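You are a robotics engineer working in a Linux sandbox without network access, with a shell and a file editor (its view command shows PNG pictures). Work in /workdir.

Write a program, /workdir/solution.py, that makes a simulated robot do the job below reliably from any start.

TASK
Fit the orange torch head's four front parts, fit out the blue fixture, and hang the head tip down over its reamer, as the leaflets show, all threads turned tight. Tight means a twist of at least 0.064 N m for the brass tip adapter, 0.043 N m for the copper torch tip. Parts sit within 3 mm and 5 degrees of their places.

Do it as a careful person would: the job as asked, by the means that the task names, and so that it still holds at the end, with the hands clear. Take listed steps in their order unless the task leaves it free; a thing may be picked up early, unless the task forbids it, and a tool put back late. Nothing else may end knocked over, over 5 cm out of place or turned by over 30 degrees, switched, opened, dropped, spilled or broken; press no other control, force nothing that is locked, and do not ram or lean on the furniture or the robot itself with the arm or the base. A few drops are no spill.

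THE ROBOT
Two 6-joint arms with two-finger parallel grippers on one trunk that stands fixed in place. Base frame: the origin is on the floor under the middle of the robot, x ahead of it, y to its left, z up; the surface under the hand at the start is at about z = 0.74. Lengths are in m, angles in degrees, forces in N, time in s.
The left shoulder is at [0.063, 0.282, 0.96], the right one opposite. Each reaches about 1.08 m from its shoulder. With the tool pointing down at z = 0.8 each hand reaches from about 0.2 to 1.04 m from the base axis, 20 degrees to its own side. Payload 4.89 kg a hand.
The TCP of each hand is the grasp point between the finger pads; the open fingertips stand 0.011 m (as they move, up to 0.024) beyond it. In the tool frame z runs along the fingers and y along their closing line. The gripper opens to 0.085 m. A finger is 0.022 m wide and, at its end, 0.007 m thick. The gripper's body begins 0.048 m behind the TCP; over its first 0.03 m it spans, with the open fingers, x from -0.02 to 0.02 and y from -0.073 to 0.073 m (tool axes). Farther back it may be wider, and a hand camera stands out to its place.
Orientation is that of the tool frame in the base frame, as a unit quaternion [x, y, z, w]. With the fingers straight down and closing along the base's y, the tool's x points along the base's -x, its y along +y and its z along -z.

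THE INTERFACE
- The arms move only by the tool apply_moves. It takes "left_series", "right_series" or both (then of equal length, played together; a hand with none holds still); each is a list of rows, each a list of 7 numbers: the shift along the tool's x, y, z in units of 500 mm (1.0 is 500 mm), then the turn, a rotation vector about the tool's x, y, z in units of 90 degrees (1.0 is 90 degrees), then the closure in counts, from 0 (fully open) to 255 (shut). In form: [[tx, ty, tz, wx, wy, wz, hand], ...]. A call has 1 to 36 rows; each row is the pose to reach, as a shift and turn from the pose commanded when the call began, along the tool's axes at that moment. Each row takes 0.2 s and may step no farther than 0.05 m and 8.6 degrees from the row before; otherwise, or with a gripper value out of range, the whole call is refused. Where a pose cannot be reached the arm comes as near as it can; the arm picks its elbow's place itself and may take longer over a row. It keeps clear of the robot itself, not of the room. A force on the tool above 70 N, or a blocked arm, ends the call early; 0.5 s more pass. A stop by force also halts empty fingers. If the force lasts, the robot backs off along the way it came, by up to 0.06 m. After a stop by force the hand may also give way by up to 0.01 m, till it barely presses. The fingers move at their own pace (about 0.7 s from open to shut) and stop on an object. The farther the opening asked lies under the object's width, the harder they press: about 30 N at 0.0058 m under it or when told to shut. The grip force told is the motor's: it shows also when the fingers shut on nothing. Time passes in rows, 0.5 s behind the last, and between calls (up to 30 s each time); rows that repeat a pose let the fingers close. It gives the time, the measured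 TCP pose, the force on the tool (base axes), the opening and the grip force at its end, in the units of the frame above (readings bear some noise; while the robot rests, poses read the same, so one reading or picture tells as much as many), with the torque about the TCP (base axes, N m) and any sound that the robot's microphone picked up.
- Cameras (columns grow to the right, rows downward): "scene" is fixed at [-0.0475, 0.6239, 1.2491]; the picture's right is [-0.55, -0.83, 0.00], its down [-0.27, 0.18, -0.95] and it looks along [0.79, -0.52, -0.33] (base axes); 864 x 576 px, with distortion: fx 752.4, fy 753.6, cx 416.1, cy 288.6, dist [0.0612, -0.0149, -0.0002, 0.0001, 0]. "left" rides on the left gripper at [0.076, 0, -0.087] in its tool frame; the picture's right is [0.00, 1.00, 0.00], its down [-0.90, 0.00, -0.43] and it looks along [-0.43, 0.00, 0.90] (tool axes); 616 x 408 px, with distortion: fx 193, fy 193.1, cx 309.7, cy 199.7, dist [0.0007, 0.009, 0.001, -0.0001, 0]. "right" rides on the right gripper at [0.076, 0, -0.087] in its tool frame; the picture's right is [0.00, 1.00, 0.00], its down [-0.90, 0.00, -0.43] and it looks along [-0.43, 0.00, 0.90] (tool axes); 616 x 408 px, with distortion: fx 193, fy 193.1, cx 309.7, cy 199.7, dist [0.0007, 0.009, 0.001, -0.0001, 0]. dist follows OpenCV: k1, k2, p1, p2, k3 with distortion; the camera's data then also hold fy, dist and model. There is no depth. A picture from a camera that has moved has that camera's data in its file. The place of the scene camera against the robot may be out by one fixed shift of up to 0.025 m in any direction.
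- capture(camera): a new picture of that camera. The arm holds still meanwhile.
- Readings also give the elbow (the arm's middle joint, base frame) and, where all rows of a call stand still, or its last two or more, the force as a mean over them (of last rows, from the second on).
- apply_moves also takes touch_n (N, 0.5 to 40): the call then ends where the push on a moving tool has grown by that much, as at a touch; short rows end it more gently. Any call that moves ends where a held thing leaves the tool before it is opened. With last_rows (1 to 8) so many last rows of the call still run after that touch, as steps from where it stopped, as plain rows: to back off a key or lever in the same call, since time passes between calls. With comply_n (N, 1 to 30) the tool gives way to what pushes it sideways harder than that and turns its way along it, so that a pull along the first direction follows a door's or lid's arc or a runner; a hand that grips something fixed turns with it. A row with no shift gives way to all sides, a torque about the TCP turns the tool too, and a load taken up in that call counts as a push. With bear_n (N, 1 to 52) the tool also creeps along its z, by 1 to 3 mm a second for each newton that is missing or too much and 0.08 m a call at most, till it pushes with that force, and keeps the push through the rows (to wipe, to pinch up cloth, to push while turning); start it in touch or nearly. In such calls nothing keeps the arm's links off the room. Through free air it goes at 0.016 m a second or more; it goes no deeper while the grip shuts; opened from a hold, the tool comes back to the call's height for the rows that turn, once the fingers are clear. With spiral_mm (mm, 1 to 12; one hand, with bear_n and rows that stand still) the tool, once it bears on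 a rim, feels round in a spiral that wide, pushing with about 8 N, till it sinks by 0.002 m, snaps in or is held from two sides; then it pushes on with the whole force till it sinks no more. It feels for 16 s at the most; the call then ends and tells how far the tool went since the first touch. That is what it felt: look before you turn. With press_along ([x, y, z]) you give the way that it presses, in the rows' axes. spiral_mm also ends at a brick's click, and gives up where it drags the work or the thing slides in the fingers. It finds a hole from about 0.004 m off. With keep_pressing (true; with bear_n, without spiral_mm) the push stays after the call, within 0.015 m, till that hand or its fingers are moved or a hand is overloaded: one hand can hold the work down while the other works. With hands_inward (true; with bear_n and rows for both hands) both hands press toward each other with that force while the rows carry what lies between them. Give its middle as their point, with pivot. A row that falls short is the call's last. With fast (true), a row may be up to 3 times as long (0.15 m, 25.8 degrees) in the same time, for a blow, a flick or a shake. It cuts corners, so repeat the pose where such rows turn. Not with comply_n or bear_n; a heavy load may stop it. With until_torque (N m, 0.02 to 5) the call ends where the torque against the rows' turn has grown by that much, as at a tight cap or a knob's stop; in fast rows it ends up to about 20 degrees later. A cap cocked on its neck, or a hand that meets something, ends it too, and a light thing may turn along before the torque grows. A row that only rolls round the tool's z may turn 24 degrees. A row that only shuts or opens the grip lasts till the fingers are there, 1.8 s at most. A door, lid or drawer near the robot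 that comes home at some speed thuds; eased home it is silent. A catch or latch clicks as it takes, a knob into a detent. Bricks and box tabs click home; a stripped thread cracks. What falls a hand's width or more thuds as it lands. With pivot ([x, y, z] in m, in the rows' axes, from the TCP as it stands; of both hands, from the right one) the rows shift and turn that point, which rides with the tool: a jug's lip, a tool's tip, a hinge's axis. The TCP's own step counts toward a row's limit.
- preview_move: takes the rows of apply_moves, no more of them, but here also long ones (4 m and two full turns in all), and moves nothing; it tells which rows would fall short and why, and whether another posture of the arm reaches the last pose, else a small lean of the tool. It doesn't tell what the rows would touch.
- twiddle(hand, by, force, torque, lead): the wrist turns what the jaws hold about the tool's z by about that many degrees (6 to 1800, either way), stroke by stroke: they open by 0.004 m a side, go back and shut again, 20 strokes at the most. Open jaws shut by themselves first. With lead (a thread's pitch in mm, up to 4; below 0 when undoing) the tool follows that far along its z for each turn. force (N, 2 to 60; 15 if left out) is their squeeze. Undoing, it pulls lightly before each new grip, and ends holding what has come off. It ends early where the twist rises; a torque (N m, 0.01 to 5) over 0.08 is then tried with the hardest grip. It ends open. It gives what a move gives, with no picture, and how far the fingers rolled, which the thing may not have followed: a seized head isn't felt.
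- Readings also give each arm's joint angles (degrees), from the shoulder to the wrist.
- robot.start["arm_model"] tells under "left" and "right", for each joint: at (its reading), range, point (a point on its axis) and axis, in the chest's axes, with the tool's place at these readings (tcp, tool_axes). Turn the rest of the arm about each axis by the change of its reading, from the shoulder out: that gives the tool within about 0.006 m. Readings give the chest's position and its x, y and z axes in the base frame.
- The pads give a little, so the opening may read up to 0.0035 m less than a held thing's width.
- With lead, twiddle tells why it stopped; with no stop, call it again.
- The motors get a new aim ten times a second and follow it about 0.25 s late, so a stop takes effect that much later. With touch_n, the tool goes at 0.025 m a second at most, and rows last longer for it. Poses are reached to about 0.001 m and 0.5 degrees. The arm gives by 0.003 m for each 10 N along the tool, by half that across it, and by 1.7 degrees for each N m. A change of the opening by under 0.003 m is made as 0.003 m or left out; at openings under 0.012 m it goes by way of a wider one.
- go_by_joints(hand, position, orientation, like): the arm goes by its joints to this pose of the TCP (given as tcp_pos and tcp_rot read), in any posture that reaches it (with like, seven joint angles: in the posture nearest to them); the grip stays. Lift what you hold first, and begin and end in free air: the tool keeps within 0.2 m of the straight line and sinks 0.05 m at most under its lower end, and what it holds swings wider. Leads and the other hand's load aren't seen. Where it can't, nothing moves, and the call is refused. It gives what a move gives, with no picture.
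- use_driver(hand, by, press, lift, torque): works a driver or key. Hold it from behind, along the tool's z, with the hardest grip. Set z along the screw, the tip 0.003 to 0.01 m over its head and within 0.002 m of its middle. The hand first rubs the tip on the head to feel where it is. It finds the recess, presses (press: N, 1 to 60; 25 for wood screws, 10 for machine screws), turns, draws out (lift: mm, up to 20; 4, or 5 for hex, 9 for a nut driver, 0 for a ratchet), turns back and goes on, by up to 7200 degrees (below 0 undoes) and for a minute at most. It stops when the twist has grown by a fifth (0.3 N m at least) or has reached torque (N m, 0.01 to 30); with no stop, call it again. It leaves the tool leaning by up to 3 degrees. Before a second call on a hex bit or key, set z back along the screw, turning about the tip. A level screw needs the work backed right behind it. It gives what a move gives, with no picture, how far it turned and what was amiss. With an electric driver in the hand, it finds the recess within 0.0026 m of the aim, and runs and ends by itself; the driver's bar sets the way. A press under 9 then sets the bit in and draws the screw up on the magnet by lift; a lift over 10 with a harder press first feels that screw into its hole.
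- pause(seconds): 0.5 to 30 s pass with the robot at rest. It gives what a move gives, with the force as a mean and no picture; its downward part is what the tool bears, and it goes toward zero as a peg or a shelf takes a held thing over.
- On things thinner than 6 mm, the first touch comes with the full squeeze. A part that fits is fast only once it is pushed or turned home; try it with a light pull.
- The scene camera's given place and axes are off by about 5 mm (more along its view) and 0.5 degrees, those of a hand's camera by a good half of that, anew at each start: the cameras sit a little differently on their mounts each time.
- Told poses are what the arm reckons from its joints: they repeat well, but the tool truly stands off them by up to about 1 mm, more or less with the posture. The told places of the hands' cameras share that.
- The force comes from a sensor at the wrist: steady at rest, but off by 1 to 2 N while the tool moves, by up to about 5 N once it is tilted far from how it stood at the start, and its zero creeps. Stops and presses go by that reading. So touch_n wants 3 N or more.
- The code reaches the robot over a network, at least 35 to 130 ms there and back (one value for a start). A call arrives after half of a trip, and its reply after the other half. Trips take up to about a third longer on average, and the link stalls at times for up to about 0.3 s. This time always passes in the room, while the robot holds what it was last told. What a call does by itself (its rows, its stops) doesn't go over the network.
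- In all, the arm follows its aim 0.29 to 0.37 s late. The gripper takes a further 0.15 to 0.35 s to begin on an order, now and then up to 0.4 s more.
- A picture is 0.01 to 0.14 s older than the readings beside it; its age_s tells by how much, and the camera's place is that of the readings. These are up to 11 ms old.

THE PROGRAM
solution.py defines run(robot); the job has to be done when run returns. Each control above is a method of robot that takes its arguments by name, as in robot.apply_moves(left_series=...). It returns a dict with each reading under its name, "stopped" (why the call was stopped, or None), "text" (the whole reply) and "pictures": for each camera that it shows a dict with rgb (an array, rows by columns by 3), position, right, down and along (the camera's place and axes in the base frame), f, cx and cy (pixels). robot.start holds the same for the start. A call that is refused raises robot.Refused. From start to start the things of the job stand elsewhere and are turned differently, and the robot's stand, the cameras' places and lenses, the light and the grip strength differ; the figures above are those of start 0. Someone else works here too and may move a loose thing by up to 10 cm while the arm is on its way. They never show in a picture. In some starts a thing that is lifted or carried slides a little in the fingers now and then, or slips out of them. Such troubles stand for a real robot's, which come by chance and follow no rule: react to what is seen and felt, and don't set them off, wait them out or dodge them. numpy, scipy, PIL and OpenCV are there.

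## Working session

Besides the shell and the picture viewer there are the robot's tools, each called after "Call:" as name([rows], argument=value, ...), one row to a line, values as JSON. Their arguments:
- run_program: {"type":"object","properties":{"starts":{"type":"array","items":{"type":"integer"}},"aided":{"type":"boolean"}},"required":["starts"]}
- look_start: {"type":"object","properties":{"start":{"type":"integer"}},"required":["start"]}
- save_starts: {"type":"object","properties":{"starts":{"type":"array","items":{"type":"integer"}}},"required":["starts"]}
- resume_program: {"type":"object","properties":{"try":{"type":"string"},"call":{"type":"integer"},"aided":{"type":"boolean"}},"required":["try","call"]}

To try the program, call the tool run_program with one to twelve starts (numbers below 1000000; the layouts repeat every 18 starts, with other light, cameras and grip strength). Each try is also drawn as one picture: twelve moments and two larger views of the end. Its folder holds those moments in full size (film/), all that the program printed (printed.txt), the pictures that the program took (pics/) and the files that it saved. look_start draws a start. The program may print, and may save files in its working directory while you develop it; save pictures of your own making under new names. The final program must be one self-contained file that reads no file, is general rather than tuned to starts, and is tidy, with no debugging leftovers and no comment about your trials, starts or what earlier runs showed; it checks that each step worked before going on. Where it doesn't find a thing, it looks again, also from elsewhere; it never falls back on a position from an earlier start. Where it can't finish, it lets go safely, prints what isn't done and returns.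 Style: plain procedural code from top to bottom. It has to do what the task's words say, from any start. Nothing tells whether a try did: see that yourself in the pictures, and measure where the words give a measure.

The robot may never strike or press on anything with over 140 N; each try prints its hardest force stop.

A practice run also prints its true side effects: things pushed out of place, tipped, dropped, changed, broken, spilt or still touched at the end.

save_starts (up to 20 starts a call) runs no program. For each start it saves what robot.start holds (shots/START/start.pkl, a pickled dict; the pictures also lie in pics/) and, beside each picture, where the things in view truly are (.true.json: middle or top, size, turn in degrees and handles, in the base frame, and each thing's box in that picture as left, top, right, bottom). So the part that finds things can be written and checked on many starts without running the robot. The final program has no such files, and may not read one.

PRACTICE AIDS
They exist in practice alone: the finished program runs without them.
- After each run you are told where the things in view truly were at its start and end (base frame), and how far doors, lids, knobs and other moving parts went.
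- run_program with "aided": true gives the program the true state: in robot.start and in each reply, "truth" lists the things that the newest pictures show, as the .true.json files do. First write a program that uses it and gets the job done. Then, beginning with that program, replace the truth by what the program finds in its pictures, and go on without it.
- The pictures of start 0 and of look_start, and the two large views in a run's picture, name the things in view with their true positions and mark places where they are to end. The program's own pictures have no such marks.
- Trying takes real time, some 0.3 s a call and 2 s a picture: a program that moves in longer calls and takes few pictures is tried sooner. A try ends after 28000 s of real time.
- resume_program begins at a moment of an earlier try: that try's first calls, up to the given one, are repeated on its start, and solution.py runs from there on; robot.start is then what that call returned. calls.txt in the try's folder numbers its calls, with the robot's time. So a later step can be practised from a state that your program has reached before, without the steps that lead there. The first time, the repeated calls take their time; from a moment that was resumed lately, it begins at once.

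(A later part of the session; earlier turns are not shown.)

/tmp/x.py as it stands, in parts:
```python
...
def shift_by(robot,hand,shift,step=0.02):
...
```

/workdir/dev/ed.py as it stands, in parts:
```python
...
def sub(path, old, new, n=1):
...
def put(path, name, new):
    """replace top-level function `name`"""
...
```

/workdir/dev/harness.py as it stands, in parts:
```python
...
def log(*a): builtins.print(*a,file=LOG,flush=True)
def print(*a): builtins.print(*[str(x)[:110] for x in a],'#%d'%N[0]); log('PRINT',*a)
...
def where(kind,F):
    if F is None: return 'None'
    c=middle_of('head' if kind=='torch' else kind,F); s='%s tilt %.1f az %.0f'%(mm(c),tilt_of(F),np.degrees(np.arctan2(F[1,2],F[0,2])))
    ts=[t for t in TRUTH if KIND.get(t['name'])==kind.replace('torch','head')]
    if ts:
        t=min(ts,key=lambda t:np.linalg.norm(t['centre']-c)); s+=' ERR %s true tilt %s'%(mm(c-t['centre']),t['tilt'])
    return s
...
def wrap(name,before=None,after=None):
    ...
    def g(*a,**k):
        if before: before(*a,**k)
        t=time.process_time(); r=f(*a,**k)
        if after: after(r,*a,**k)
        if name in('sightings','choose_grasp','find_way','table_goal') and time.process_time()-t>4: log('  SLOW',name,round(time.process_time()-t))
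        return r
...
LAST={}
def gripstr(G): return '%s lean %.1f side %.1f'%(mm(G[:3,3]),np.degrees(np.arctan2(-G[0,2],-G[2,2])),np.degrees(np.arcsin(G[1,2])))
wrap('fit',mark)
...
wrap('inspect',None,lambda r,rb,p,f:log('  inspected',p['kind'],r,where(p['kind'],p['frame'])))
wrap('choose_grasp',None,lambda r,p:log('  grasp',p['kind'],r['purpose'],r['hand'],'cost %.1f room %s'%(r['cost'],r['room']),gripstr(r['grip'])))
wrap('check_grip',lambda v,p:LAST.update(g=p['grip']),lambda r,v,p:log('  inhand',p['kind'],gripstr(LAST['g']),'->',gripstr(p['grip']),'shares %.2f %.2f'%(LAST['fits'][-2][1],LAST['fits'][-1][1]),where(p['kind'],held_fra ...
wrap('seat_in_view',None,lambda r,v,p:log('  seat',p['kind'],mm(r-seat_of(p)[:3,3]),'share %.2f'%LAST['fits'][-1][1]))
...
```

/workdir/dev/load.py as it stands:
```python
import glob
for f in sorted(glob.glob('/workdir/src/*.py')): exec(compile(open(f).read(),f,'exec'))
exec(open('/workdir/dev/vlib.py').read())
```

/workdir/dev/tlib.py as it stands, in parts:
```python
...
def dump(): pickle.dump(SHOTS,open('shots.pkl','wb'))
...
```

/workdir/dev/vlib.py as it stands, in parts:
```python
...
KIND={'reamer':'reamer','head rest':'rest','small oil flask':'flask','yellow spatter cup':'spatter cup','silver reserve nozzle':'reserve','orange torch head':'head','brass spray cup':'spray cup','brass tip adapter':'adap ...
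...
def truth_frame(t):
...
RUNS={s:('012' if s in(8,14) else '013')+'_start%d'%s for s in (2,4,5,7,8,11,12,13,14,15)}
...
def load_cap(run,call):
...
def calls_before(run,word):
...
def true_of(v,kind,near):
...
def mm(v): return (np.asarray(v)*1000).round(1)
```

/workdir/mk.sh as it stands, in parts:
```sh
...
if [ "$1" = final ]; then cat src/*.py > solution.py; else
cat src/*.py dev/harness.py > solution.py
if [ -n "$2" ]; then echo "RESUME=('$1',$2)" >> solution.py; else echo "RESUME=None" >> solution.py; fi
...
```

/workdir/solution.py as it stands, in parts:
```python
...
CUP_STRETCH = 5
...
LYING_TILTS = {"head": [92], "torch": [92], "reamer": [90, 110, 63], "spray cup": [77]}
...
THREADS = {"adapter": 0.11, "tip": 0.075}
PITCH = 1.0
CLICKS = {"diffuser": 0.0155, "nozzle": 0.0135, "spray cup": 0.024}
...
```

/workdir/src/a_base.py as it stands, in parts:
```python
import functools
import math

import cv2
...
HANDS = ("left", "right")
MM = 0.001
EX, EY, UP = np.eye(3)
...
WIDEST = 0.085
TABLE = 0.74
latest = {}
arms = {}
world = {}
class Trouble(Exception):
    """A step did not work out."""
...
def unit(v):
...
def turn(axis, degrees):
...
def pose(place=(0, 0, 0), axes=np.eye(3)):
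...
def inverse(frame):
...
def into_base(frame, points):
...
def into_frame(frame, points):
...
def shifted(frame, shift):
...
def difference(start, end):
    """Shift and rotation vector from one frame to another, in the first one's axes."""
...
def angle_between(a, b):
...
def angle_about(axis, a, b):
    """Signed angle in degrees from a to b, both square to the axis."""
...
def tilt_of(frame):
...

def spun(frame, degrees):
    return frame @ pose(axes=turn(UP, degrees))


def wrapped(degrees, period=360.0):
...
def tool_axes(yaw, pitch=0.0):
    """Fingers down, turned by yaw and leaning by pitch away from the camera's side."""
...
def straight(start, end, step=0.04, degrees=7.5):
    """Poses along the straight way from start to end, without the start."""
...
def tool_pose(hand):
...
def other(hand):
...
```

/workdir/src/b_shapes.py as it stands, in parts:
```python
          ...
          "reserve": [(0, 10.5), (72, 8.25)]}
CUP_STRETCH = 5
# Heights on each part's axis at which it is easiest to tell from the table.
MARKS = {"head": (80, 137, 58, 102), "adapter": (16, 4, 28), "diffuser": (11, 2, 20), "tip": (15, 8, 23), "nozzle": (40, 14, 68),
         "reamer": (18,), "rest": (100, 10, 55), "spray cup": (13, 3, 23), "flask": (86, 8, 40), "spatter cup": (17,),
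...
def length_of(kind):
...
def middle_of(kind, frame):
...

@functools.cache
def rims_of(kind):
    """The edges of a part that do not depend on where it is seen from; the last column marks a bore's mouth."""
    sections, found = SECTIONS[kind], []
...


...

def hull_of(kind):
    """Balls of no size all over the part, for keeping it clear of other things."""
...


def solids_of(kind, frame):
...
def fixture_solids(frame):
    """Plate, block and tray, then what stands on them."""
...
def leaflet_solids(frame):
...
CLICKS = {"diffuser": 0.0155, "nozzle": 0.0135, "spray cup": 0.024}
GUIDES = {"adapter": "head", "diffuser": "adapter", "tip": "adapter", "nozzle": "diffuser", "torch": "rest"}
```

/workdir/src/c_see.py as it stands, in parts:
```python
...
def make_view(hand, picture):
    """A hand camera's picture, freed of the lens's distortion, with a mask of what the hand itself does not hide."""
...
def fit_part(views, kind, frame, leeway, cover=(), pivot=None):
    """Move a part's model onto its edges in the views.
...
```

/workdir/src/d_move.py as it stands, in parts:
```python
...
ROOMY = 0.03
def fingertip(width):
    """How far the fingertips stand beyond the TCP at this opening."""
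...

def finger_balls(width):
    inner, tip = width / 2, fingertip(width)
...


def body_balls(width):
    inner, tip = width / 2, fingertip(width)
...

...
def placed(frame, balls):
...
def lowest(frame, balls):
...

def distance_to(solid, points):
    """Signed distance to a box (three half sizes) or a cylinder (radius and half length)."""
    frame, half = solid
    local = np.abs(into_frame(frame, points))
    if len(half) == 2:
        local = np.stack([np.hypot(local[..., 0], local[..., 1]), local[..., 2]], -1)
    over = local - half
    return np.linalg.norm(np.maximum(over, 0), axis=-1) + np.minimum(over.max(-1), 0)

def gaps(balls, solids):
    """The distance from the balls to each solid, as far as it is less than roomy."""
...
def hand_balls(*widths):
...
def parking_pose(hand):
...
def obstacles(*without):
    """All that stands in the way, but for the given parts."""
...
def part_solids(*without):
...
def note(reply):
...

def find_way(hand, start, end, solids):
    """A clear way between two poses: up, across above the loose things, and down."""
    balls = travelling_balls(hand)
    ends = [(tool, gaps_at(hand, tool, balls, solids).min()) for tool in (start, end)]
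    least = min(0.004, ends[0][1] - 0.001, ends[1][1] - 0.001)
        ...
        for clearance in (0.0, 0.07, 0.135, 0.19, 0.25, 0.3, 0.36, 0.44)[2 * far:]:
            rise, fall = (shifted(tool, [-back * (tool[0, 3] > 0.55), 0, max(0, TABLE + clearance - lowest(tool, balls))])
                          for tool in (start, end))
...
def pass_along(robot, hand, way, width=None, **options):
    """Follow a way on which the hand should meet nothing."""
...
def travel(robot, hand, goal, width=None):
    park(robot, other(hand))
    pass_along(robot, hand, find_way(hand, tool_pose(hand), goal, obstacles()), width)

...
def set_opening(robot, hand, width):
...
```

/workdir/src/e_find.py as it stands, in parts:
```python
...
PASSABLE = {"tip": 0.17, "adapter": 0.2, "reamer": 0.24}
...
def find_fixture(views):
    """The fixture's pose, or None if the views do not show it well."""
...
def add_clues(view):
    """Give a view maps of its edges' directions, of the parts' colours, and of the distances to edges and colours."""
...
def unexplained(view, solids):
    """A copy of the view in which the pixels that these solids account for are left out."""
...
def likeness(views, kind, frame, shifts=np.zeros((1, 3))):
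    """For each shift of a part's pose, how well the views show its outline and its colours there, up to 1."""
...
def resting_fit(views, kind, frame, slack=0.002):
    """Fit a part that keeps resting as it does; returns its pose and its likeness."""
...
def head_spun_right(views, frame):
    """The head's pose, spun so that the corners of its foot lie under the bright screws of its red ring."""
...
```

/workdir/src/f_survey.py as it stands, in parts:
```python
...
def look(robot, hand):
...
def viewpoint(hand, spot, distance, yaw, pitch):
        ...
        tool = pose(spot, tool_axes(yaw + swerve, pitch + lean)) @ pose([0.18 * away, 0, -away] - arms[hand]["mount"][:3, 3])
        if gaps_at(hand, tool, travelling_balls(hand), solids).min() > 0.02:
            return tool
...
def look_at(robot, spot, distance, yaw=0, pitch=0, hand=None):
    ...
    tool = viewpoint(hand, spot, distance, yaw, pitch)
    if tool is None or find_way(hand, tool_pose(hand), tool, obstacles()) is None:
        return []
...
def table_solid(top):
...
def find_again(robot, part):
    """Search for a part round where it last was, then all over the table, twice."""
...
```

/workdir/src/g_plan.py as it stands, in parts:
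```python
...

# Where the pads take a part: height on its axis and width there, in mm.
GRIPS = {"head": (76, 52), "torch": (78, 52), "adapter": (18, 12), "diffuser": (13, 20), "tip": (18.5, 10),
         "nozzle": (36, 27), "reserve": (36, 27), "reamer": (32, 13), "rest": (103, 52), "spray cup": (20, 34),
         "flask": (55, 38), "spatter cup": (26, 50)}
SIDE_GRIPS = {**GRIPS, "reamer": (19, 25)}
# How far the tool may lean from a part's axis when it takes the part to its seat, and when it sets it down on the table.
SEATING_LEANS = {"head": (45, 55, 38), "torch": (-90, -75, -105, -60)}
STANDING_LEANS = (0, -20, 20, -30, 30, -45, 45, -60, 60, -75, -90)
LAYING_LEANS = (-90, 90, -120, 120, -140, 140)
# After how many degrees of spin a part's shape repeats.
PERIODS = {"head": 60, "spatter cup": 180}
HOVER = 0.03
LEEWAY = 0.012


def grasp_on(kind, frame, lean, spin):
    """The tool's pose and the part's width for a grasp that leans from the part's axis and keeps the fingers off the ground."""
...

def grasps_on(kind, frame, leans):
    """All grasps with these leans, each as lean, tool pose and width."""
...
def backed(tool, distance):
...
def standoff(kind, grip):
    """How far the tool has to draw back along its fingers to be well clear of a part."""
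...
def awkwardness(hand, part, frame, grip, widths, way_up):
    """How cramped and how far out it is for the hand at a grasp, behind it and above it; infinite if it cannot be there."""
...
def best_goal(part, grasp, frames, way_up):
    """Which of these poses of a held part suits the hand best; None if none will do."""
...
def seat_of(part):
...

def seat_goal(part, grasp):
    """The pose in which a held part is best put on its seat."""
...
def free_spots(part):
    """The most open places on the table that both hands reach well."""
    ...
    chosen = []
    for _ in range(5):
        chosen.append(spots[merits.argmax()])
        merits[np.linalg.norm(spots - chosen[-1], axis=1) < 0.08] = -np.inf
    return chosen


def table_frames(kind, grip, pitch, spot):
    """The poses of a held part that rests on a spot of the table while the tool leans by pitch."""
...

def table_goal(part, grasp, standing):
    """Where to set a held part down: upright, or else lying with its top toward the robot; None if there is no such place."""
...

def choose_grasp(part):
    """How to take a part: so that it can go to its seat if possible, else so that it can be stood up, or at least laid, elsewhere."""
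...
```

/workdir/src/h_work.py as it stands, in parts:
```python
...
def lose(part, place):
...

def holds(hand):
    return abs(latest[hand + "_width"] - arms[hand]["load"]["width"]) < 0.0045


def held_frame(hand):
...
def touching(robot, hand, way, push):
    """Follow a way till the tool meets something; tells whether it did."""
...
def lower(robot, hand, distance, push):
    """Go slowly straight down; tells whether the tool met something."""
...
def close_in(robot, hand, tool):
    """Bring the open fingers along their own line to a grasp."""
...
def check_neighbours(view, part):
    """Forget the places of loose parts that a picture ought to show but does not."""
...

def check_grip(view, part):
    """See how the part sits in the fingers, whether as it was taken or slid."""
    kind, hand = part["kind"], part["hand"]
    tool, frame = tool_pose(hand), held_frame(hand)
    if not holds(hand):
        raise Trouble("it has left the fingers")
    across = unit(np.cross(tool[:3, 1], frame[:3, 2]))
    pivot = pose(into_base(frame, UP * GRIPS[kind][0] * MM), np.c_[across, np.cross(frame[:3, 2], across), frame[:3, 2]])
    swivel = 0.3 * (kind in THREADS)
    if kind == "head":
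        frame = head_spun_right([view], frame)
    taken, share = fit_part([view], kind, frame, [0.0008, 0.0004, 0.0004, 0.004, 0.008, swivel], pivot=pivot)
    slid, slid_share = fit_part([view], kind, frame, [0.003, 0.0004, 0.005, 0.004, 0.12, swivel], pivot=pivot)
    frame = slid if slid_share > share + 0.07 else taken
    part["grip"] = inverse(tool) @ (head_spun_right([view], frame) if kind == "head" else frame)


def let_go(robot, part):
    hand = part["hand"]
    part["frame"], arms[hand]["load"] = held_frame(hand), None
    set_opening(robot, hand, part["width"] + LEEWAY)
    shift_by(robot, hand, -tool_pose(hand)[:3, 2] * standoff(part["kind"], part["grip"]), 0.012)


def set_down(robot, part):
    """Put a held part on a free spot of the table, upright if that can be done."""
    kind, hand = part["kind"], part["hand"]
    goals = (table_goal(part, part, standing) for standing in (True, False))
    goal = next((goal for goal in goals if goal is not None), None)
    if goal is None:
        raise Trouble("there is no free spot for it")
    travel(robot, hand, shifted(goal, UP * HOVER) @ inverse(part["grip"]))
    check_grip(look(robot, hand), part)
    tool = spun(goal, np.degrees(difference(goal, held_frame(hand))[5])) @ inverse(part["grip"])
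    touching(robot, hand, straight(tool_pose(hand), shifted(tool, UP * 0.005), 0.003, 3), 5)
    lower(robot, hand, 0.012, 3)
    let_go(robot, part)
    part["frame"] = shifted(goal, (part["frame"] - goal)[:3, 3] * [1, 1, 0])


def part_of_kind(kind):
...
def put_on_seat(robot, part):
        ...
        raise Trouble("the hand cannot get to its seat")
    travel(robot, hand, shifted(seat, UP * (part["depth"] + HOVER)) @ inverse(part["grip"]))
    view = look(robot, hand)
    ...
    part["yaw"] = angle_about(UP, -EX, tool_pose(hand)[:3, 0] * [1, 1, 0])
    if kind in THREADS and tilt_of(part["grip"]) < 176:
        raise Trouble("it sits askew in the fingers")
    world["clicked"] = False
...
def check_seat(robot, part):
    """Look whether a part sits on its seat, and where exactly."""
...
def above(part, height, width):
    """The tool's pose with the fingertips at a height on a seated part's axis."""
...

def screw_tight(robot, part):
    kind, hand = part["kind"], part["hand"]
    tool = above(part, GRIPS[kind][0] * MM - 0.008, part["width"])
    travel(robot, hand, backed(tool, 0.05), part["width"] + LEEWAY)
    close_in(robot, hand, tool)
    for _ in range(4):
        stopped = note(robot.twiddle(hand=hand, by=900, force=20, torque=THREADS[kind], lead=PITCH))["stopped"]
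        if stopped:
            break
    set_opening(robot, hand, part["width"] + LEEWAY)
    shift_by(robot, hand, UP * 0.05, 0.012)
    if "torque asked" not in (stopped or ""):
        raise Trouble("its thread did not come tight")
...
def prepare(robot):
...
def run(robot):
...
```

```bash
cd /workdir && python3 - <<'EOF'
exec(open('dev/ed.py').read())
sub('g','''# Where the pads take a part: height on its axis and width there, in mm.
GRIPS = {"head": (76, 52), "torch": (78, 52), "adapter": (18, 12), "diffuser": (13, 20), "tip": (18.5, 10),
         "nozzle": (36, 27), "reserve": (36, 27), "reamer": (32, 13), "rest": (103, 52), "spray cup": (20, 34),
         "flask": (55, 38), "spatter cup": (26, 50)}
SIDE_GRIPS = {**GRIPS, "reamer": (19, 25)}
''','''# Where the pads take a part: height on its axis, width there, and how far from that height they still may (mm).
GRIPS = {"head": (76, 52, 14), "torch": (76, 52, 8), "adapter": (18, 12, 10), "diffuser": (13, 20, 8), "tip": (18.5, 10, 6),
         "nozzle": (36, 27, 12), "reserve": (36, 27, 12), "reamer": (32.5, 13.5, 3), "rest": (103, 52, 8),
         "spray cup": (20, 34, 6), "flask": (55, 38, 10), "spatter cup": (26, 50, 9)}
SIDE_GRIPS = {**GRIPS, "reamer": (19, 25, 6)}
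# Shifts of the pads for cramped places: along the part, as a share of what it allows, and along the pads' own width.
DODGES = ((0, 0), (1, 0), (-1, 0), (0, 0.006), (0, -0.006), (1, 0.006), (1, -0.006))
''')
sub('g','LAYING_LEANS = (-90, 90, -120, 120, -140, 140)','LAYING_LEANS = (-90, 90, -60, 60, -120, 120, -140, 140, 180)')
sub('a','''def spun(frame''','''def lying(frame):
    return 30 < tilt_of(frame) < 150


def spun(frame''')
put('g','grasp_on','''
def grasp_on(kind, frame, lean, spin, along, aside):
    """The tool's pose and the part's width for a grasp that leans from the part's axis and keeps the fingers off the ground."""
    height, width, play = np.array((SIDE_GRIPS if lean else GRIPS)[kind]) * MM
    if kind == "spatter cup":
        width -= 2 * CUP_STRETCH * MM * round(np.sin(np.radians(spin)) ** 2)
    fingers = finger_balls(width)
    tool = pose(UP * (height + along * play), tool_axes(spin, lean)) @ pose([aside, 0, max(0.008, width / 4) - fingertip(width)])
    if tilt_of(frame) > 150:
        return frame @ shifted(tool, -UP * max(0, lowest(frame, hull_of(kind)) + 0.003 - lowest(frame @ tool, fingers))), width
    tool = frame @ shifted(tool, UP * max(0, 0.0035 - lowest(tool, fingers)) * (abs(lean) <= 90))
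    if lying(frame):
        upward = unit(UP - frame[2, 2] * frame[:3, 2])
        tool = shifted(tool, upward * max(0, lowest(frame, hull_of(kind)) + 0.002 - lowest(tool, fingers)) / upward[2])
    return tool, width
''')
put('g','grasps_on','''
def grasps_across(kind, frame, leans):
    """All grasps across a part with these leans, each as its drawback, the tool's pose and the width."""
    for lean in leans:
        if lying(frame):
            spins = [np.degrees(np.arctan2(frame[2, 1], frame[2, 0])) + 180 * (lean > 0)]
        else:
            spins = range(0, 360, 90 if kind == "spatter cup" else 15)
        for spin, (along, aside) in itertools.product(spins, DODGES):
            if not (aside and (lean or kind in THREADS)):
                tool, width = grasp_on(kind, frame, lean, spin, along, aside)
                if tool[2, 2] < 0.3 and gaps(placed(tool, body_balls(width)), solids_of(kind, frame)).min() > -0.002:
                    yield lean ** 2 / 1500 + 1.5 * abs(along) + 3 * bool(aside), tool, width


def grasps_endwise(kind, frame):
    """All grasps on the two ends of a lying part."""
    yaw = angle_about(UP, EY, frame[:3, 2] * [1, 1, 0])
    fingers = finger_balls(length_of(kind))
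    for about, aside in itertools.product((0, 180), (0, 0.008, -0.008)):
        tool = pose(middle_of(kind, frame), tool_axes(yaw + about)) @ pose(EX * aside)
        yield 3 * bool(aside), shifted(tool, UP * (lowest(frame, hull_of(kind)) + 0.002 - lowest(tool, fingers))), length_of(kind)
''')
sub('a','import functools\n','import functools\nimport itertools\n')
sub('d','def finger_balls','@functools.cache\ndef finger_balls')
sub('d','def body_balls','@functools.cache\ndef body_balls')
sub('b','def hull_of','@functools.cache\ndef hull_of')
put('g','table_goal','''
def table_goal(part, grasp, standing, spots):
    """Where to set a held part down: upright, or else lying with its top toward the robot; None if there is no such place."""
    kind, grip = part["kind"], grasp["grip"]
    lean = np.degrees(np.arctan2(-grip[0, 2], -grip[2, 2]))
    pitch = lean if standing else lean - np.sign(lean) * LYING_TILTS.get(kind, [90])[0]
    if abs(grip[1, 2]) > 0.5 or abs(lean) > 170:
        pitch = 0
    for spot in spots:
        frames = [frame for frame in table_frames(kind, grip, pitch, spot) if (not lying(frame) or frame[0, 2] < -0.3)
                  and gaps(placed(frame, hull_of(kind)), obstacles(part)[1:]).min() > 0.015]
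        goal = best_goal(part, grasp, frames, 0.04)
        if goal is not None:
            return goal
    return None
''')
put('g','choose_grasp','''
def choose_grasp(part, for_seat):
    """How to take a part: so that it can go to its seat if possible, else so that it can be stood up, or at least laid, elsewhere."""
    kind, frame, spots = part["kind"], part["frame"], free_spots(part)
    choices = [("seat", grasps_across(kind, frame, SEATING_LEANS.get(kind, (0,)) if for_seat else ())),
               ("stand", grasps_across(kind, frame, STANDING_LEANS)), ("lay", grasps_across(kind, frame, LAYING_LEANS))]
    if lying(frame) and length_of(kind) < WIDEST - LEEWAY:
        choices.append(("lay", grasps_endwise(kind, frame)))
    for purpose, candidates in choices:
        grasps = []
        for (drawback, tool, width), hand in itertools.product(candidates, HANDS):
            grip, costs = inverse(tool) @ frame, {}
            for room in (0.007, 0.012, 0.02):
                if max(costs, default=0) < np.inf:
                    costs[awkwardness(hand, part, frame, grip, (width, min(width + room, WIDEST)), LIFT) + 0.03 / room] = room
            if min(costs) < np.inf:
                grasps.append({"cost": min(costs) + drawback + angle_between(tool[:3, 2], -UP) ** 2 / 1500 + 0.3 * (hand == "right"),
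                               "kind": kind, "hand": hand, "grip": grip, "width": width, "room": costs[min(costs)], "purpose": purpose})
        hopeless = []
        for grasp in sorted(grasps, key=lambda grasp: grasp["cost"]):
            hand, grip = grasp["hand"], grasp["grip"]
            if any(hand == one["hand"] and np.allclose(grip[:, 2:], one["grip"][:, 2:], atol=1e-4) for one in hopeless):
                continue
            goal = seat_goal(part, grasp) if purpose == "seat" else table_goal(part, grasp, purpose == "stand", spots)
            if goal is None:
                hopeless += [grasp] * (kind not in PERIODS)
            elif find_way(hand, shifted(frame, UP * LIFT) @ inverse(grip), hover_over(goal, part, grip, purpose == "seat"),
                          obstacles(part), grasp):
                return grasp
    return None
''')
sub('g','''def seat_goal''','''def hover_over(goal, part, grip, at_seat):
    """The tool's pose from which a held part is lowered to its goal."""
    return shifted(goal, UP * (HOVER + at_seat * part["depth"])) @ inverse(grip)


def seat_goal''')
sub('g','HOVER = 0.03\n','HOVER = 0.03\nLIFT = 0.035\n')
put('d','travelling_balls','''
def travelling_balls(load):
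    """The hand with its load or, if empty, at any opening."""
    if load is None:
        return hand_balls(0, WIDEST / 2, WIDEST)
    return np.vstack([hand_balls(load["width"]), placed(load["grip"], hull_of(load["kind"]))])
''')
sub('d','''def find_way(hand, start, end, solids):
    """A clear way between two poses: up, across above the loose things, and down."""
    balls = travelling_balls(hand)
''','''def drawn_in(hand, tool, distance):
    """A pose that is far out, brought nearer to the shoulder."""
    outward = (tool[:3, 3] - arms[hand]["points"][1]) * [1, 1, 0]
    return shifted(tool, -unit(outward) * distance * (np.linalg.norm(outward) > 0.5))


def find_way(hand, start, end, solids, load):
    """A clear way between two poses: up, across above the loose things, and down."""
    balls = travelling_balls(load)
''')
sub('d','''shifted(tool, [-back * (tool[0, 3] > 0.55), 0, max(0, TABLE + clearance - lowest(tool, balls))])''','''shifted(drawn_in(hand, tool, back), UP * max(0, TABLE + clearance - lowest(tool, balls)))''')
put('d','park','''
def way_to(hand, goal):
    return find_way(hand, tool_pose(hand), goal, obstacles(), arms[hand]["load"])


def park(robot, hand):
    if np.linalg.norm(difference(tool_pose(hand), parking_pose(hand))) > 0.05:
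        pass_along(robot, hand, way_to(hand, parking_pose(hand)))
''')
sub('d','find_way(hand, tool_pose(hand), goal, obstacles()), width)','way_to(hand, goal), width)')
sub('f','travelling_balls(hand)','travelling_balls(None)')
sub('f','find_way(hand, tool_pose(hand), tool, obstacles()) is None','way_to(hand, tool) is None')
sub('b','''def rims_of(kind):''','''def rims_of(kind):''')
EOF
cat > dev/layouts.py <<'EOF'
exec(open('/workdir/dev/load.py').read())
class R: pass
def layout_truth(s):
    T={}
    for f in sorted(glob.glob(f'/workdir/shots/{s}/pics/*.true.json')):
        d=json.load(open(f)); d=d if isinstance(d,list) else d.get('things',d)
        for t in d: T[(t['name'],tuple(t['centre']))]=t
    T=list(T.values())
    if s in RUNS:
        for t in pickle.load(open(f'/workdir/runs/{RUNS[s]}/start.pkl','rb'))[1].values():
            if not any(u['name']==t['name'] and ('reserve' not in t['name'] or math.dist(u['centre'],t['centre'])<.01) for u in T): T.append(t)
    return T
def lying_frame(k,c,yaw,tilt,ground=TABLE):
    Rm=turn(UP,yaw)@turn(EX,tilt); F=pose(np.array(c)-Rm[:,2]*length_of(k)/2,Rm); return shifted(F,UP*(ground-lowest(F,hull_of(k))))
def at(h,T): latest[h+'_tcp_pos']=T[:3,3]; latest[h+'_tcp_rot']=Rotation.from_matrix(T[:3,:3]).as_quat()
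def setup(s):
    r=R(); r.start=pickle.load(open(f'/workdir/shots/{s}/start.pkl','rb')); prepare(r)
    c=f'/workdir/shots/{s}/fx.pkl'
    if not os.path.exists(c): pickle.dump(find_fixture([make_view(h,r.start['pictures'][h]) for h in HANDS]),open(c,'wb'))
    fx=pickle.load(open(c,'rb')); fx=pose([np.round((fx[0,3]-.025)/.05)*.05+.025,np.round((fx[1,3]-.035)/.05)*.05+.035,.74]); world['fixture']=fx
    for t in layout_truth(s):
        if 'leaflet' in t['name']: world['leaflets']+=leaflet_solids(pose([*t['centre'][:2],.74],turn(UP,t['yaw']+90))@pose([-.093,0,0])); continue
        k=KIND[t['name']]; p=next(p for p in world['parts'] if p['kind']==k and p['frame'] is None)
        p['frame']=truth_frame(t) if t['tilt']<10 else lying_frame(k,t['centre'],t['yaw'],t['tilt'])
    world['furniture']=[table_solid(0)]+world['leaflets']+fixture_solids(fx)
    for h in HANDS: at(h,parking_pose(h))
def blockers(part):
    near=[(gaps(placed(part['frame'],hull_of(part['kind']))+[0,0,0,.03],solids_of(o['kind'],o['frame'])).min(),i,o) for i,o in enumerate(world['parts']) if o is not part and o['frame'] is not None and not o['seated']]
    return [o for g,i,o in sorted(near) if g<ROOMY]
def play(p):
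    line=''; k=p['kind']
    for n in range(6):
        q=p; g=choose_grasp(p,True)
        if g is None:
            for q in blockers(p):
                g=choose_grasp(q,False)
                if g: line+=' [%s]'%q['kind']; break
        if g is None: line+=' NOGRASP'; break
        q.update(g); h=q['hand']; G=q['grip']; tool=q['frame']@inverse(G); at(other(h),parking_pose(other(h)))
        w1=way_to(h,backed(tool,standoff(q['kind'],G)))
        q['frame']=None
        goal=seat_goal(q,q) if q['purpose']=='seat' else table_goal(q,q,q['purpose']=='stand',free_spots(q))
        q['frame']=goal; at(h,backed(goal@inverse(G),standoff(q['kind'],G)))
        lean=round(np.degrees(np.arctan2(-G[0,2],-G[2,2]))) if abs(G[1,2])<.5 else 'END'
        line+=' %s%s%s c%.0f%s'%(h[0].upper(),'' if q['purpose']=='seat' else ' '+q['purpose'],lean or '',q['cost'],'' if w1 and way_to(h,parking_pose(h)) else ' NOWAY')
        if q['purpose']=='seat': break
    else: line+=' LOOP'
    p['frame']=seat_of(p); p['seated']=True
    return line
def play_all(s):
    setup(s); line='%d (%s):'%(s,world['fixture'][:2,3])
    for p in world['steps']:
        k=p['kind']; t0=time.time()
        if k=='torch': p['frame']=world['steps'][0]['frame']; world['parts']=world['steps'][5:]
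        if p['frame'] is None: line+=' | %s unseen'%k; continue
        if k=='head' and math.dist(p['frame'][:3,3],seat_of(p)[:3,3])<.004: p['seated']=True; continue
        r=play(p); dt=time.time()-t0
        if len(r)>5 or int(r[-1])>5 or dt>15: line+=' | '+k[:6]+r+(' %ds'%dt if dt>15 else '')
    print(line,flush=True)
if __name__=='__main__' and 'layouts' in sys.argv[0]:
    for s in sys.argv[1:]: play_all(int(s))
EOF
export OMP_NUM_THREADS=1; (timeout 560 python3 dev/layouts.py 2 8 13 0 1 3 4 5 6 > /tmp/o1.txt 2>&1 &  timeout 560 python3 dev/layouts.py 7 9 10 11 12 14 15 16 17 > /tmp/o2.txt 2>&1; wait); cat /tmp/o1.txt /tmp/o2.txt
```

```text
2 ([0.725 0.035]): | tip L layEND c12 L stand45 c10 L c2 | nozzle L c2 18s | reamer L lay120 c20 R stand-45 c10 L c2 26s | spray  R c2 19s | flask R stand20 c4 R c2 32s | torch L-75 c11
8 ([0.425 0.185]): | head L38 c4 | adapte L c6 | torch L-75 c10
13 ([0.675 0.235]): | head [nozzle] L stand-20 c5 L45 c5 | diffus L c3 17s | nozzle L c2 20s | rest R c2 17s | reserv L c2 16s | torch L-75 c10
0 ([0.775 0.185]): | nozzle L c2 16s | rest L c3 16s | spray  L c2 22s | reserv L c2 23s | torch L-75 c11
7 ([0.625 0.135]): | diffus L c3 22s | reamer R stand60 c13 L c2 25s | spray  L c2 19s | reserv L c3 24s | torch L-75 c10
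9 ([0.775 0.135]): | diffus L c3 20s | rest R stand30 c4 L c2 40s | reserv L c2 22s | reserv R c2 17s | reserv L c2 23s | torch L-75 c10
10 ([0.675 0.235]): | spray  R c2 17s | reserv L c2 19s | torch L-75 c10
```

```bash
cd /workdir && python3 - <<'EOF'
exec(open('dev/ed.py').read())
put('g','choose_grasp','''
def best_first(part, candidates):
    """The possible ones among some grasps, for either hand, from the best to the worst."""
    kind, frame = part["kind"], part["frame"]
    rated = []
    waiting = [(drawback + angle_between(tool[:3, 2], -UP) ** 2 / 1500 + 0.3 * (hand == "right"), hand, inverse(tool) @ frame, width)
               for drawback, tool, width in candidates for hand in HANDS]
    for drawback, hand, grip, width in sorted(waiting, key=lambda one: one[0]):
        while rated and rated[0]["cost"] < drawback + 0.7:
            yield rated.pop(0)
        costs = {}
        for room, penalty in ROOMS.items():
            if np.inf not in costs:
                costs[awkwardness(hand, part, frame, grip, (width, min(width + room, WIDEST)), LIFT) + penalty] = room
        if min(costs) < np.inf:
            rated.append({"cost": drawback + min(costs), "kind": kind, "hand": hand, "grip": grip, "width": width, "room": costs[min(costs)]})
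            rated.sort(key=lambda grasp: grasp["cost"])
    yield from rated


def choose_grasp(part, for_seat):
    """How to take a part: so that it can go to its seat if possible, else so that it can be stood up, or at least laid, elsewhere."""
    kind, frame, spots = part["kind"], part["frame"], free_spots(part)
    choices = [("seat", grasps_across(kind, frame, SEATING_LEANS.get(kind, (0,)) if for_seat else ())),
               ("stand", grasps_across(kind, frame, STANDING_LEANS)), ("lay", grasps_across(kind, frame, LAYING_LEANS))]
    if lying(frame) and length_of(kind) < WIDEST - LEEWAY:
        choices.append(("lay", grasps_endwise(kind, frame)))
    for purpose, candidates in choices:
        hopeless = []
        for grasp in best_first(part, candidates):
            hand, grip = grasp["hand"], grasp["grip"]
            if any(hand == one["hand"] and np.allclose(grip[:, 2:], one["grip"][:, 2:], atol=1e-4) for one in hopeless):
                continue
            goal = seat_goal(part, grasp) if purpose == "seat" else table_goal(part, grasp, purpose == "stand", spots)
            if goal is None:
                hopeless += [grasp] * (kind not in PERIODS)
            elif find_way(hand, shifted(frame, UP * LIFT) @ inverse(grip), hover_over(goal, part, grip, purpose == "seat"),
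                          obstacles(part), grasp):
                return dict(grasp, purpose=purpose)
    return None
''')
sub('g','HOVER = 0.03\n','# How much wider than the part the fingers may open, and the drawback of each choice.\nROOMS = {0.007: 2.8, 0.012: 1.0, 0.02: 0.0}\nHOVER = 0.03\n')
EOF
cat > /tmp/a.py <<'EOF'
exec(open('/workdir/dev/layouts.py').read())
import cProfile,pstats
cProfile.run('play_all(0)','/tmp/prof'); pstats.Stats('/tmp/prof').sort_stats('cumtime').print_stats(28)
EOF
OMP_NUM_THREADS=1 python3 /tmp/a.py | cut -c1-150
```

```text
0 ([0.775 0.185]): | torch L-75 c9
Thu Dec 24 04:02:00 2026    /tmp/prof

         22327699 function calls (22327679 primitive calls) in 33.643 seconds

   Ordered by: cumulative time
   List reduced from 376 to 28 due to restriction <28>

   ncalls  tottime  percall  cumtime  percall filename:lineno(function)
        1    0.000    0.000   33.643   33.643 {built-in method builtins.exec}
        1    0.000    0.000   33.643   33.643 <string>:1(<module>)
        1    0.000    0.000   33.643   33.643 <string>:50(play_all)
       13    0.001    0.000   33.628    2.587 <string>:30(play)
     8375    0.189    0.000   29.062    0.003 /workdir/src/d_move.py:111(gaps_at)
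     1948    0.093    0.000   25.657    0.013 /workdir/src/g_plan.py:73(awkwardness)
       13    0.003    0.000   24.172    1.859 /workdir/src/g_plan.py:162(choose_grasp)
    25513    2.285    0.000   19.043    0.001 /workdir/src/d_move.py:78(gaps)
       85    0.038    0.000   15.915    0.187 /workdir/src/g_plan.py:143(best_first)
   261878    3.683    0.000   13.296    0.000 /workdir/src/d_move.py:68(distance_to)
       33    0.001    0.000   10.834    0.328 /workdir/src/g_plan.py:103(seat_goal)
       33    0.010    0.000   10.812    0.328 /workdir/src/g_plan.py:87(best_goal)
     9785    1.098    0.000    7.507    0.001 /workdir/src/a_base.py:160(joints_for)
       39    0.017    0.000    6.595    0.169 /workdir/src/d_move.py:177(find_way)
  1138339    5.732    0.000    5.732    0.000 {method 'reduce' of 'numpy.ufunc' objects}
       26    0.001    0.000    4.134    0.159 /workdir/src/d_move.py:215(way_to)
    57734    0.430    0.000    4.019    0.000 /workdir/src/a_base.py:78(angle_about)
   261878    0.150    0.000    3.282    0.000 {method 'max' of 'numpy.ndarray' objects}
     7849    0.211    0.000    3.275    0.000 /workdir/src/d_move.py:46(arm_balls)
    39805    0.139    0.000    1.980    0.000 /workdir/src/d_move.py:14(chain)
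   261882    1.844    0.000    1.911    0.000 /workdir/src/a_base.py:55(into_frame)
   738576    1.432    0.000    1.432    0.000 {built-in method math.dist}
```

```bash
cd /workdir && python3 - <<'EOF'
exec(open('dev/ed.py').read())
put('d','distance_to','''
def distance_to(solid, points):
    """Signed distance to a box (three half sizes) or a cylinder (radius and half length)."""
    frame, half = solid
    x, y, z = np.abs(frame[:3, :3].T @ (points - frame[:3, 3]).T)
    over = np.array([np.sqrt(x * x + y * y), z] if len(half) == 2 else [x, y, z]) - half[:, None]
    return np.linalg.norm(np.maximum(over, 0), axis=0) + np.minimum(over.max(0), 0)
''')
put('h','holds','''
def holds(hand):
    return latest[hand + "_width"] > 0.003
''')
put('h','pick_up','''
def aim_at(view, part):
    """The pose of a part that is about to be taken, as the picture shows it, and the tool's pose for taking it."""
    kind, tool = part["kind"], part["frame"] @ inverse(part["grip"])
    frame, score = resting_fit([unexplained(view, part_solids(part))], kind, part["frame"], 0.0025)
    if score < 0.8 * PASSABLE.get(kind, 0.3):
        lose(part, middle_of(kind, frame))
        raise Trouble("it is no longer where it was")
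    if kind == "spatter cup" or lying(frame):
        return frame, frame @ inverse(part["grip"])
    tool = shifted(tool, (frame - part["frame"])[:3, 3])
    if kind in THREADS and part["purpose"] == "seat":
        on_flats = spun(tool, wrapped(angle_about(-UP, tool[:3, 0], frame[:3, 0]), 60))
        widths = part["width"], part["width"] + part["room"]
        if awkwardness(part["hand"], part, frame, inverse(on_flats) @ frame, widths, LIFT) < part["cost"] + 1:
            return frame, on_flats
    return frame, tool


def squeezed(kind, grip):
    """A part's pose in the tool's frame once the pads have centred and squared it."""
    axis = grip[:3, 2] if abs(grip[1, 2]) > 0.5 else unit(grip[:3, 2] * [1, 0, 1])
    return pose(middle_of(kind, grip) * [1, 0, 1] - axis * length_of(kind) / 2,
                Rotation.from_rotvec(np.cross(grip[:3, 2], axis)).as_matrix() @ grip[:3, :3])


def pick_up(robot, part, grasp):
    part.update(grasp)
    kind, hand = part["kind"], part["hand"]
    before = backed(part["frame"] @ inverse(part["grip"]), standoff(kind, part["grip"]))
    travel(robot, hand, before, part["width"] + part["room"])
    view = look(robot, hand)
    check_neighbours(view, part)
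    frame, tool = aim_at(view, part)
    lose(part, middle_of(kind, frame))
    close_in(robot, hand, tool)
    set_opening(robot, hand, 0)
    if abs(latest[hand + "_width"] - part["width"]) > 0.0045:
        set_opening(robot, hand, part["width"] + part["room"])
        pass_along(robot, hand, straight(tool_pose(hand), before, 0.02))
        raise Trouble("the fingers did not close on it")
    arms[hand]["load"] = part
    part["grip"] = taken = squeezed(kind, inverse(tool_pose(hand)) @ frame)
    for _ in range(3 * (kind in HEAVY)):
        shift_by(robot, hand, UP * LIFT / 3, 0.004)
        check_grip(look(robot, hand), part)
        if math.dist(part["grip"][:3, 3], taken[:3, 3]) > 0.015:
            lower(robot, hand, LIFT + 0.005, 5)
            let_go(robot, part)
            raise Trouble("it slid in the fingers")
    if kind not in HEAVY:
        shift_by(robot, hand, UP * LIFT, 0.007)
''')
sub('b','''GUIDES = {''','''GUIDES = {''')
sub('b','''CUP_STRETCH = 5
''','''CUP_STRETCH = 5
HEAVY = ("head", "torch")
''')
put('h','check_grip','''
def check_grip(view, part):
    """See how the part sits in the fingers, whether as it was taken or slid."""
    kind, hand = part["kind"], part["hand"]
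    tool, frame = tool_pose(hand), held_frame(hand)
    if not holds(hand):
        raise Trouble("it has left the fingers")
    axis = frame[:3, 2]
    across = unit(np.cross(tool[:3, 1], axis))
    pivot = pose(frame[:3, 3] + axis * into_frame(frame, tool[:3, 3])[2], np.c_[across, np.cross(axis, across), axis])
    swivel = 0.3 * (kind in THREADS)
    if kind in HEAVY:
        frame = head_spun_right([view], frame)
    taken, share = fit_part([view], kind, frame, [0.0008, 0.0004, 0.0004, 0.004, 0.008, swivel], pivot=pivot)
    count = int(length_of(kind) / 0.024)
    fits = [(taken, share + 0.12)] + [
        fit_part([view], kind, shifted(frame, 0.007 * k * axis), [0.003, 0.0004, 0.003, 0.004, 0.12, swivel], pivot=pivot)
        for k in range(-count, count + 1)]
    add_clues(view)
    frame, _ = max(fits, key=lambda fit: fit[1] + likeness([view], kind, fit[0])[0] - 3 * math.dist(fit[0][:3, 3], taken[:3, 3]))
    part["grip"] = inverse(tool) @ (head_spun_right([view], frame) if kind in HEAVY else frame)
''')
put('h','set_down','''
def set_down(robot, part):
    """Put a held part on a free spot of the table, upright if that can be done."""
    hand, spots = part["hand"], free_spots(part)
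    goals = (table_goal(part, part, standing, spots) for standing in (True, False))
    goal = next((goal for goal in goals if goal is not None), None)
    if goal is None:
        raise Trouble("there is no free spot for it")
    travel(robot, hand, hover_over(goal, part, part["grip"], False))
    check_grip(look(robot, hand), part)
    tool = spun(goal, np.degrees(difference(goal, held_frame(hand))[5])) @ inverse(part["grip"])
    touching(robot, hand, straight(tool_pose(hand), shifted(tool, UP * 0.005), 0.003, 3), 5)
    lower(robot, hand, 0.012, 3)
    let_go(robot, part)
    part["frame"] = shifted(goal, (part["frame"] - goal)[:3, 3] * [1, 1, 0])
''')
sub('h','''travel(robot, hand, shifted(seat, UP * (part["depth"] + HOVER)) @ inverse(part["grip"]))''','''travel(robot, hand, hover_over(seat, part, part["grip"], True))''')
sub('h','''    if kind in THREADS and tilt_of(part["grip"]) < 176:
''','''    if (kind in THREADS and tilt_of(part["grip"]) < 176) or best_goal(part, part, [seat], part["depth"]) is None:
''')
put('h','fit','''
def neighbours(part):
    """The loose parts near enough to a part to be in the hand's way, the nearest first."""
    hull = into_base(part["frame"], hull_of(part["kind"])[:, :3])
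    loose = [one for one in world["parts"] if one is not part and one["frame"] is not None and not one["seated"]]
    apart = [min(distance_to(solid, hull).min() for solid in solids_of(one["kind"], one["frame"])) for one in loose]
    return [loose[k] for k in np.argsort(apart) if apart[k] < 0.07]


def fetch(robot, part):
    """Bring a part to its seat, or to where it is easier to take; if it is hemmed in, move a neighbour away."""
    for one in world["parts"]:
        if one["frame"] is None and (one is part or one["last"] is not None):
            find_again(robot, one)
    for one in [part] + neighbours(part):
        grasp = choose_grasp(one, one is part)
        if grasp is not None:
            pick_up(robot, one, grasp)
            (put_on_seat if grasp["purpose"] == "seat" else set_down)(robot, one)
            return
    lose(part, middle_of(part["kind"], part["frame"]))
    raise Trouble("no hand can take hold of it")


def fit(robot, part):
    """Do what is still to be done for one part."""
    if not part["seated"]:
        fetch(robot, part)
    if part["seated"]:
        if part["kind"] in THREADS or part["kind"] in CLICKS:
            travel(robot, part["hand"], above(part, length_of(part["kind"]) + HOVER, part["width"]))
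            check_seat(robot, part)
            (screw_tight if part["kind"] in THREADS else press_home)(robot, part)
            part["frame"][2, 3] = seat_of(part)[2, 3]
        check_seat(robot, part)
        part["fast"] = True
''')
sub('h','''    for _ in range(4):
        stopped = note(robot.twiddle(hand=hand, by=900, force=20, torque=THREADS[kind], lead=PITCH))["stopped"]
        if stopped:
            break
''','''    for _ in range(5):
        reply = note(robot.twiddle(hand=hand, by=900, force=20, torque=THREADS[kind], lead=PITCH))
        tight = "torque asked" in (reply["stopped"] or "") and reply["fingers rolled"] < 60
        if tight:
            break
''')
sub('h','''    if "torque asked" not in (stopped or ""):''','''    if not tight:''')
sub('h','''def screw_tight(robot, part):
''','''def screw_tight(robot, part):
    """Turn a seated part till a fresh grip meets the full twist at once."""
''')
sub('dev/harness.py',"wrap('choose_grasp',None,lambda r,p:log(","wrap('choose_grasp',None,lambda r,p,f:log('  NOGRASP',p['kind']) if r is None else log(")
sub('dev/harness.py',"lambda v,p:LAST.update(g=p['grip'])","lambda v,p:LAST.update(g=p['grip'],fits=[])")
sub('dev/harness.py',"(LAST['fits'][-2][1],LAST['fits'][-1][1])","(LAST['fits'][0][1],max(f[1] for f in LAST['fits'][1:]))")
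sub('dev/harness.py',"time.process_time()-t>4","time.process_time()-t>10")
EOF
cat > /tmp/inhand.py <<'EOF'
exec(open('/workdir/dev/load.py').read())
def gripstr(G): return '%s lean %.1f'%(mm(G[:3,3]),np.degrees(np.arctan2(-G[0,2],-G[2,2])))
for run in sys.argv[1:]:
    for c in calls_before(run,'inhand'):
        v=load_cap(run,c); p=arms[v['hand']]['load']; g=p['grip']; check_grip(v,p); F=held_frame(v['hand']); k=p['kind']; t=true_of(v,k,F[:3,3])
        print(run,c,k,'moved',mm(p['grip'][:3,3]-g[:3,3]),'ERR',t and mm(middle_of(k.replace('torch','head'),F)-t['centre']),'tilt %.1f'%tilt_of(F),t and t['tilt'])
EOF
export OMP_NUM_THREADS=1; (timeout 560 python3 dev/layouts.py 1 2 3 4 5 6 8 13 > /tmp/o1.txt 2>&1 & python3 /tmp/inhand.py 015_start0 015_start11 016_start11; timeout 500 python3 dev/layouts.py 11 12 14 15 16 17 > /tmp/o2.txt 2>&1; wait); cat /tmp/o1.txt /tmp/o2.txt
```

```text
015_start0 55 adapter moved [ 0.5 -0.5  0.1] ERR [ 1.1 -1.   0.4] tilt 0.2 0
015_start0 78 diffuser moved [-0.2 -0.3 -0. ] ERR [ 0.5 -0.6 -0.1] tilt 0.0 0
015_start0 118 tip moved [-0.9 -0.5 -0.2] ERR [ 0.1 -1.3  0.2] tilt 1.8 0
015_start0 143 nozzle moved [-0.1 -0.5 -0.2] ERR [ 0.8 -1.2 -0.1] tilt 0.4 1
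015_start0 168 reamer moved [-0.1 -0.1 -0. ] ERR [ 0.3 -1.2  0.2] tilt 0.2 1
015_start0 187 rest moved [ 0.8 -0.6  0.1] ERR [-0.1 -1.  -0.2] tilt 0.5 0
015_start0 199 rest moved [-0.2 -0.7 -0.1] ERR [-0.1 -1.8  0.3] tilt 0.2 0
015_start0 323 rest moved [1.4 0.4 7.3] ERR [-0.5 -1.3  0.7] tilt 0.4 1
015_start0 335 rest moved [-0.2 -0.7  0. ] ERR [-0.5 -1.8 -0.1] tilt 0.3 0
015_start0 461 rest moved [2.7 0.4 3.2] ERR [-0.4 -1.3  0.8] tilt 1.2 1
015_start0 473 rest moved [ 0.  -0.  -0.1] ERR [-0.4 -1.9  0.1] tilt 0.4 1
015_start0 596 rest moved [ 2.1 -0.6  4.2] ERR [ 0.3 -1.5  0.2] tilt 1.1 1
015_start0 611 rest moved [-0.1  0.  -0.1] ERR [ 0.1 -1.5 -0.4] tilt 0.1 0
015_start0 720 rest moved [-2.5 -0.7  6.5] ERR [ 0.2 -0.6  0.2] tilt 1.3 1
015_start0 732 rest moved [-0.5 -0.7  0.1] ERR [-0.3 -1.4 -0.1] tilt 0.8 1
015_start0 858 rest moved [5.5 0.3 5. ] ERR [ 0.2 -1.7 -0.2] tilt 2.7 3
015_start0 873 rest moved [ 0.7 -0.2 -0.1] ERR [ 0.2 -1.8 -0. ] tilt 0.3 1
015_start0 982 rest moved [ 0.1 -0.9 17.7] ERR [-1.6 -0.1 -0.2] tilt 0.4 2
015_start0 994 rest moved [ 0.4 -1.  -0. ] ERR [ 0.4 -1.4 -0.1] tilt 0.6 1
015_start0 1117 rest moved [ 1.7 -0.2  4.1] ERR [ 0.1 -0.7  0.1] tilt 0.7 1
015_start0 1130 rest moved [ 0.3 -0.5 -0.1] ERR [-0.5 -2.1 -0.1] tilt 0.0 0
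015_start0 1255 rest moved [-6.6 -0.2  5.2] ERR [ 1.3 -1.9 -0.5] tilt 3.2 2
015_start11 64 head moved [ 0.5  1.1 -0. ] ERR [-1.3  1.3  1.9] tilt 0.0 0
015_start11 82 adapter moved [-0.3  0.4 -0. ] ERR [0.7 0.8 0.5] tilt 0.1 0
015_start11 107 diffuser moved [-3.8  0.3 -1. ] ERR [ 2.4 -0.7 -0.7] tilt 11.3 0
015_start11 119 diffuser moved [-0.4  0.2 -0.1] ERR [ 0.7  0.7 -0. ] tilt 0.3 0
015_start11 142 tip moved [0.2 0.5 0. ] ERR [0.8 0.3 0.3] tilt 0.4 1
015_start11 164 nozzle moved [-0.6  0.1 -0.9] ERR [ 0.5  1.9 -0.4] tilt 0.2 0
015_start11 176 nozzle moved [-0.2  0.5 -0.3] ERR [0.9 1.5 0.4] tilt 0.3 1
015_start11 201 reamer moved [0.2 0.3 0.1] ERR [0.  0.4 0.2] tilt 0.2 0
015_start11 225 rest moved [-3.8 -1.2  0.1] ERR [ 0.5  0.8 -0.2] tilt 2.2 2
015_start11 239 spray cup moved [-0.3 -0.6 -0.1] ERR [1.1 1.3 0.1] tilt 0.2 0
015_start11 263 flask moved [-0.8 -0.1 -0.1] ERR [ 1.4  1.  -0.4] tilt 0.4 1
015_start11 278 spatter cup moved [-1.2 -0.2  1.1] ERR [ 1.5  0.2 -0.9] tilt 0.4 0
015_start11 305 reserve moved [-0.  -0.3 -0.1] ERR [0.1 0.8 0.8] tilt 0.5 1
015_start11 322 reserve moved [-0.2 -0.3 -0.1] ERR [0.2 1.  0.7] tilt 0.2 0
015_start11 339 reserve moved [-0.1 -0.8 -0.3] ERR [0.8 0.5 0.6] tilt 0.3 0
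015_start11 358 torch moved [-27.    0.2   8.2] ERR [-0.6  0.7 -1.1] tilt 179.2 179
016_start11 365 torch moved [-13.3   0.2   4.2] ERR [-0.3  0.7 -1.3] tilt 179.6 180
1 ([0.675 0.135]): | head L55 c7 | torch L-75 c9
2 ([0.725 0.035]): | tip L layEND c11 L stand45 c8 L c1 | reamer L lay120 c19 R stand-45 c8 L c1 | flask R stand20 c2 R c1 | torch L-75 c9
3 ([0.725 0.135]): | spatte R stand-20 c4 L c0 | torch L-75 c9
4 ([0.575 0.135]): | head L45 c3 | adapte L stand45 c8 L c1 | torch L-75 c8
5 ([0.675 0.085]): | head L45 c5 | tip L stand-30 c7 L c0 | torch L-75 c9
Traceback (most recent call last):
  File "/workdir/dev/layouts.py", line 61, in <module>
    for s in sys.argv[1:]: play_all(int(s))
                           ~~~~~~~~^^^^^^^^
  File "/workdir/dev/layouts.py", line 51, in play_all
    setup(s); line='%d (%s):'%(s,world['fixture'][:2,3])
    ~~~~~^^^
  File "/workdir/dev/layouts.py", line 20, in setup
    fx=pickle.load(open(c,'rb')); fx=pose([np.round((fx[0,3]-.025)/.05)*.05+.025,np.round((fx[1,3]-.035)/.05)*.05+.035,.74]); world['fixture']=fx
                                                     ~~^^^^^
TypeError: 'NoneType' object is not subscriptable
11 ([0.725 0.185]): | head L55 c5 | diffus L stand20 c4 L c1 | nozzle L stand-75 c8 L c0 | torch L-75 c9
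12 ([0.775 0.135]): | adapte R stand-30 c5 L c1 | reamer L lay90 c11 L stand60 c9 L c1 | torch L-75 c9
14 ([0.775 0.135]): | adapte L stand45 c6 L c1 | tip L stand30 c7 L c0 | reamer L lay90 c11 R stand-45 c8 L c1 | torch L-75 c9
15 ([0.625 0.035]): | tip NOGRASP | torch L-75 c9
16 ([0.725 0.085]): | torch L-75 c9
17 ([0.725 0.135]): | torch L-75 c9
```

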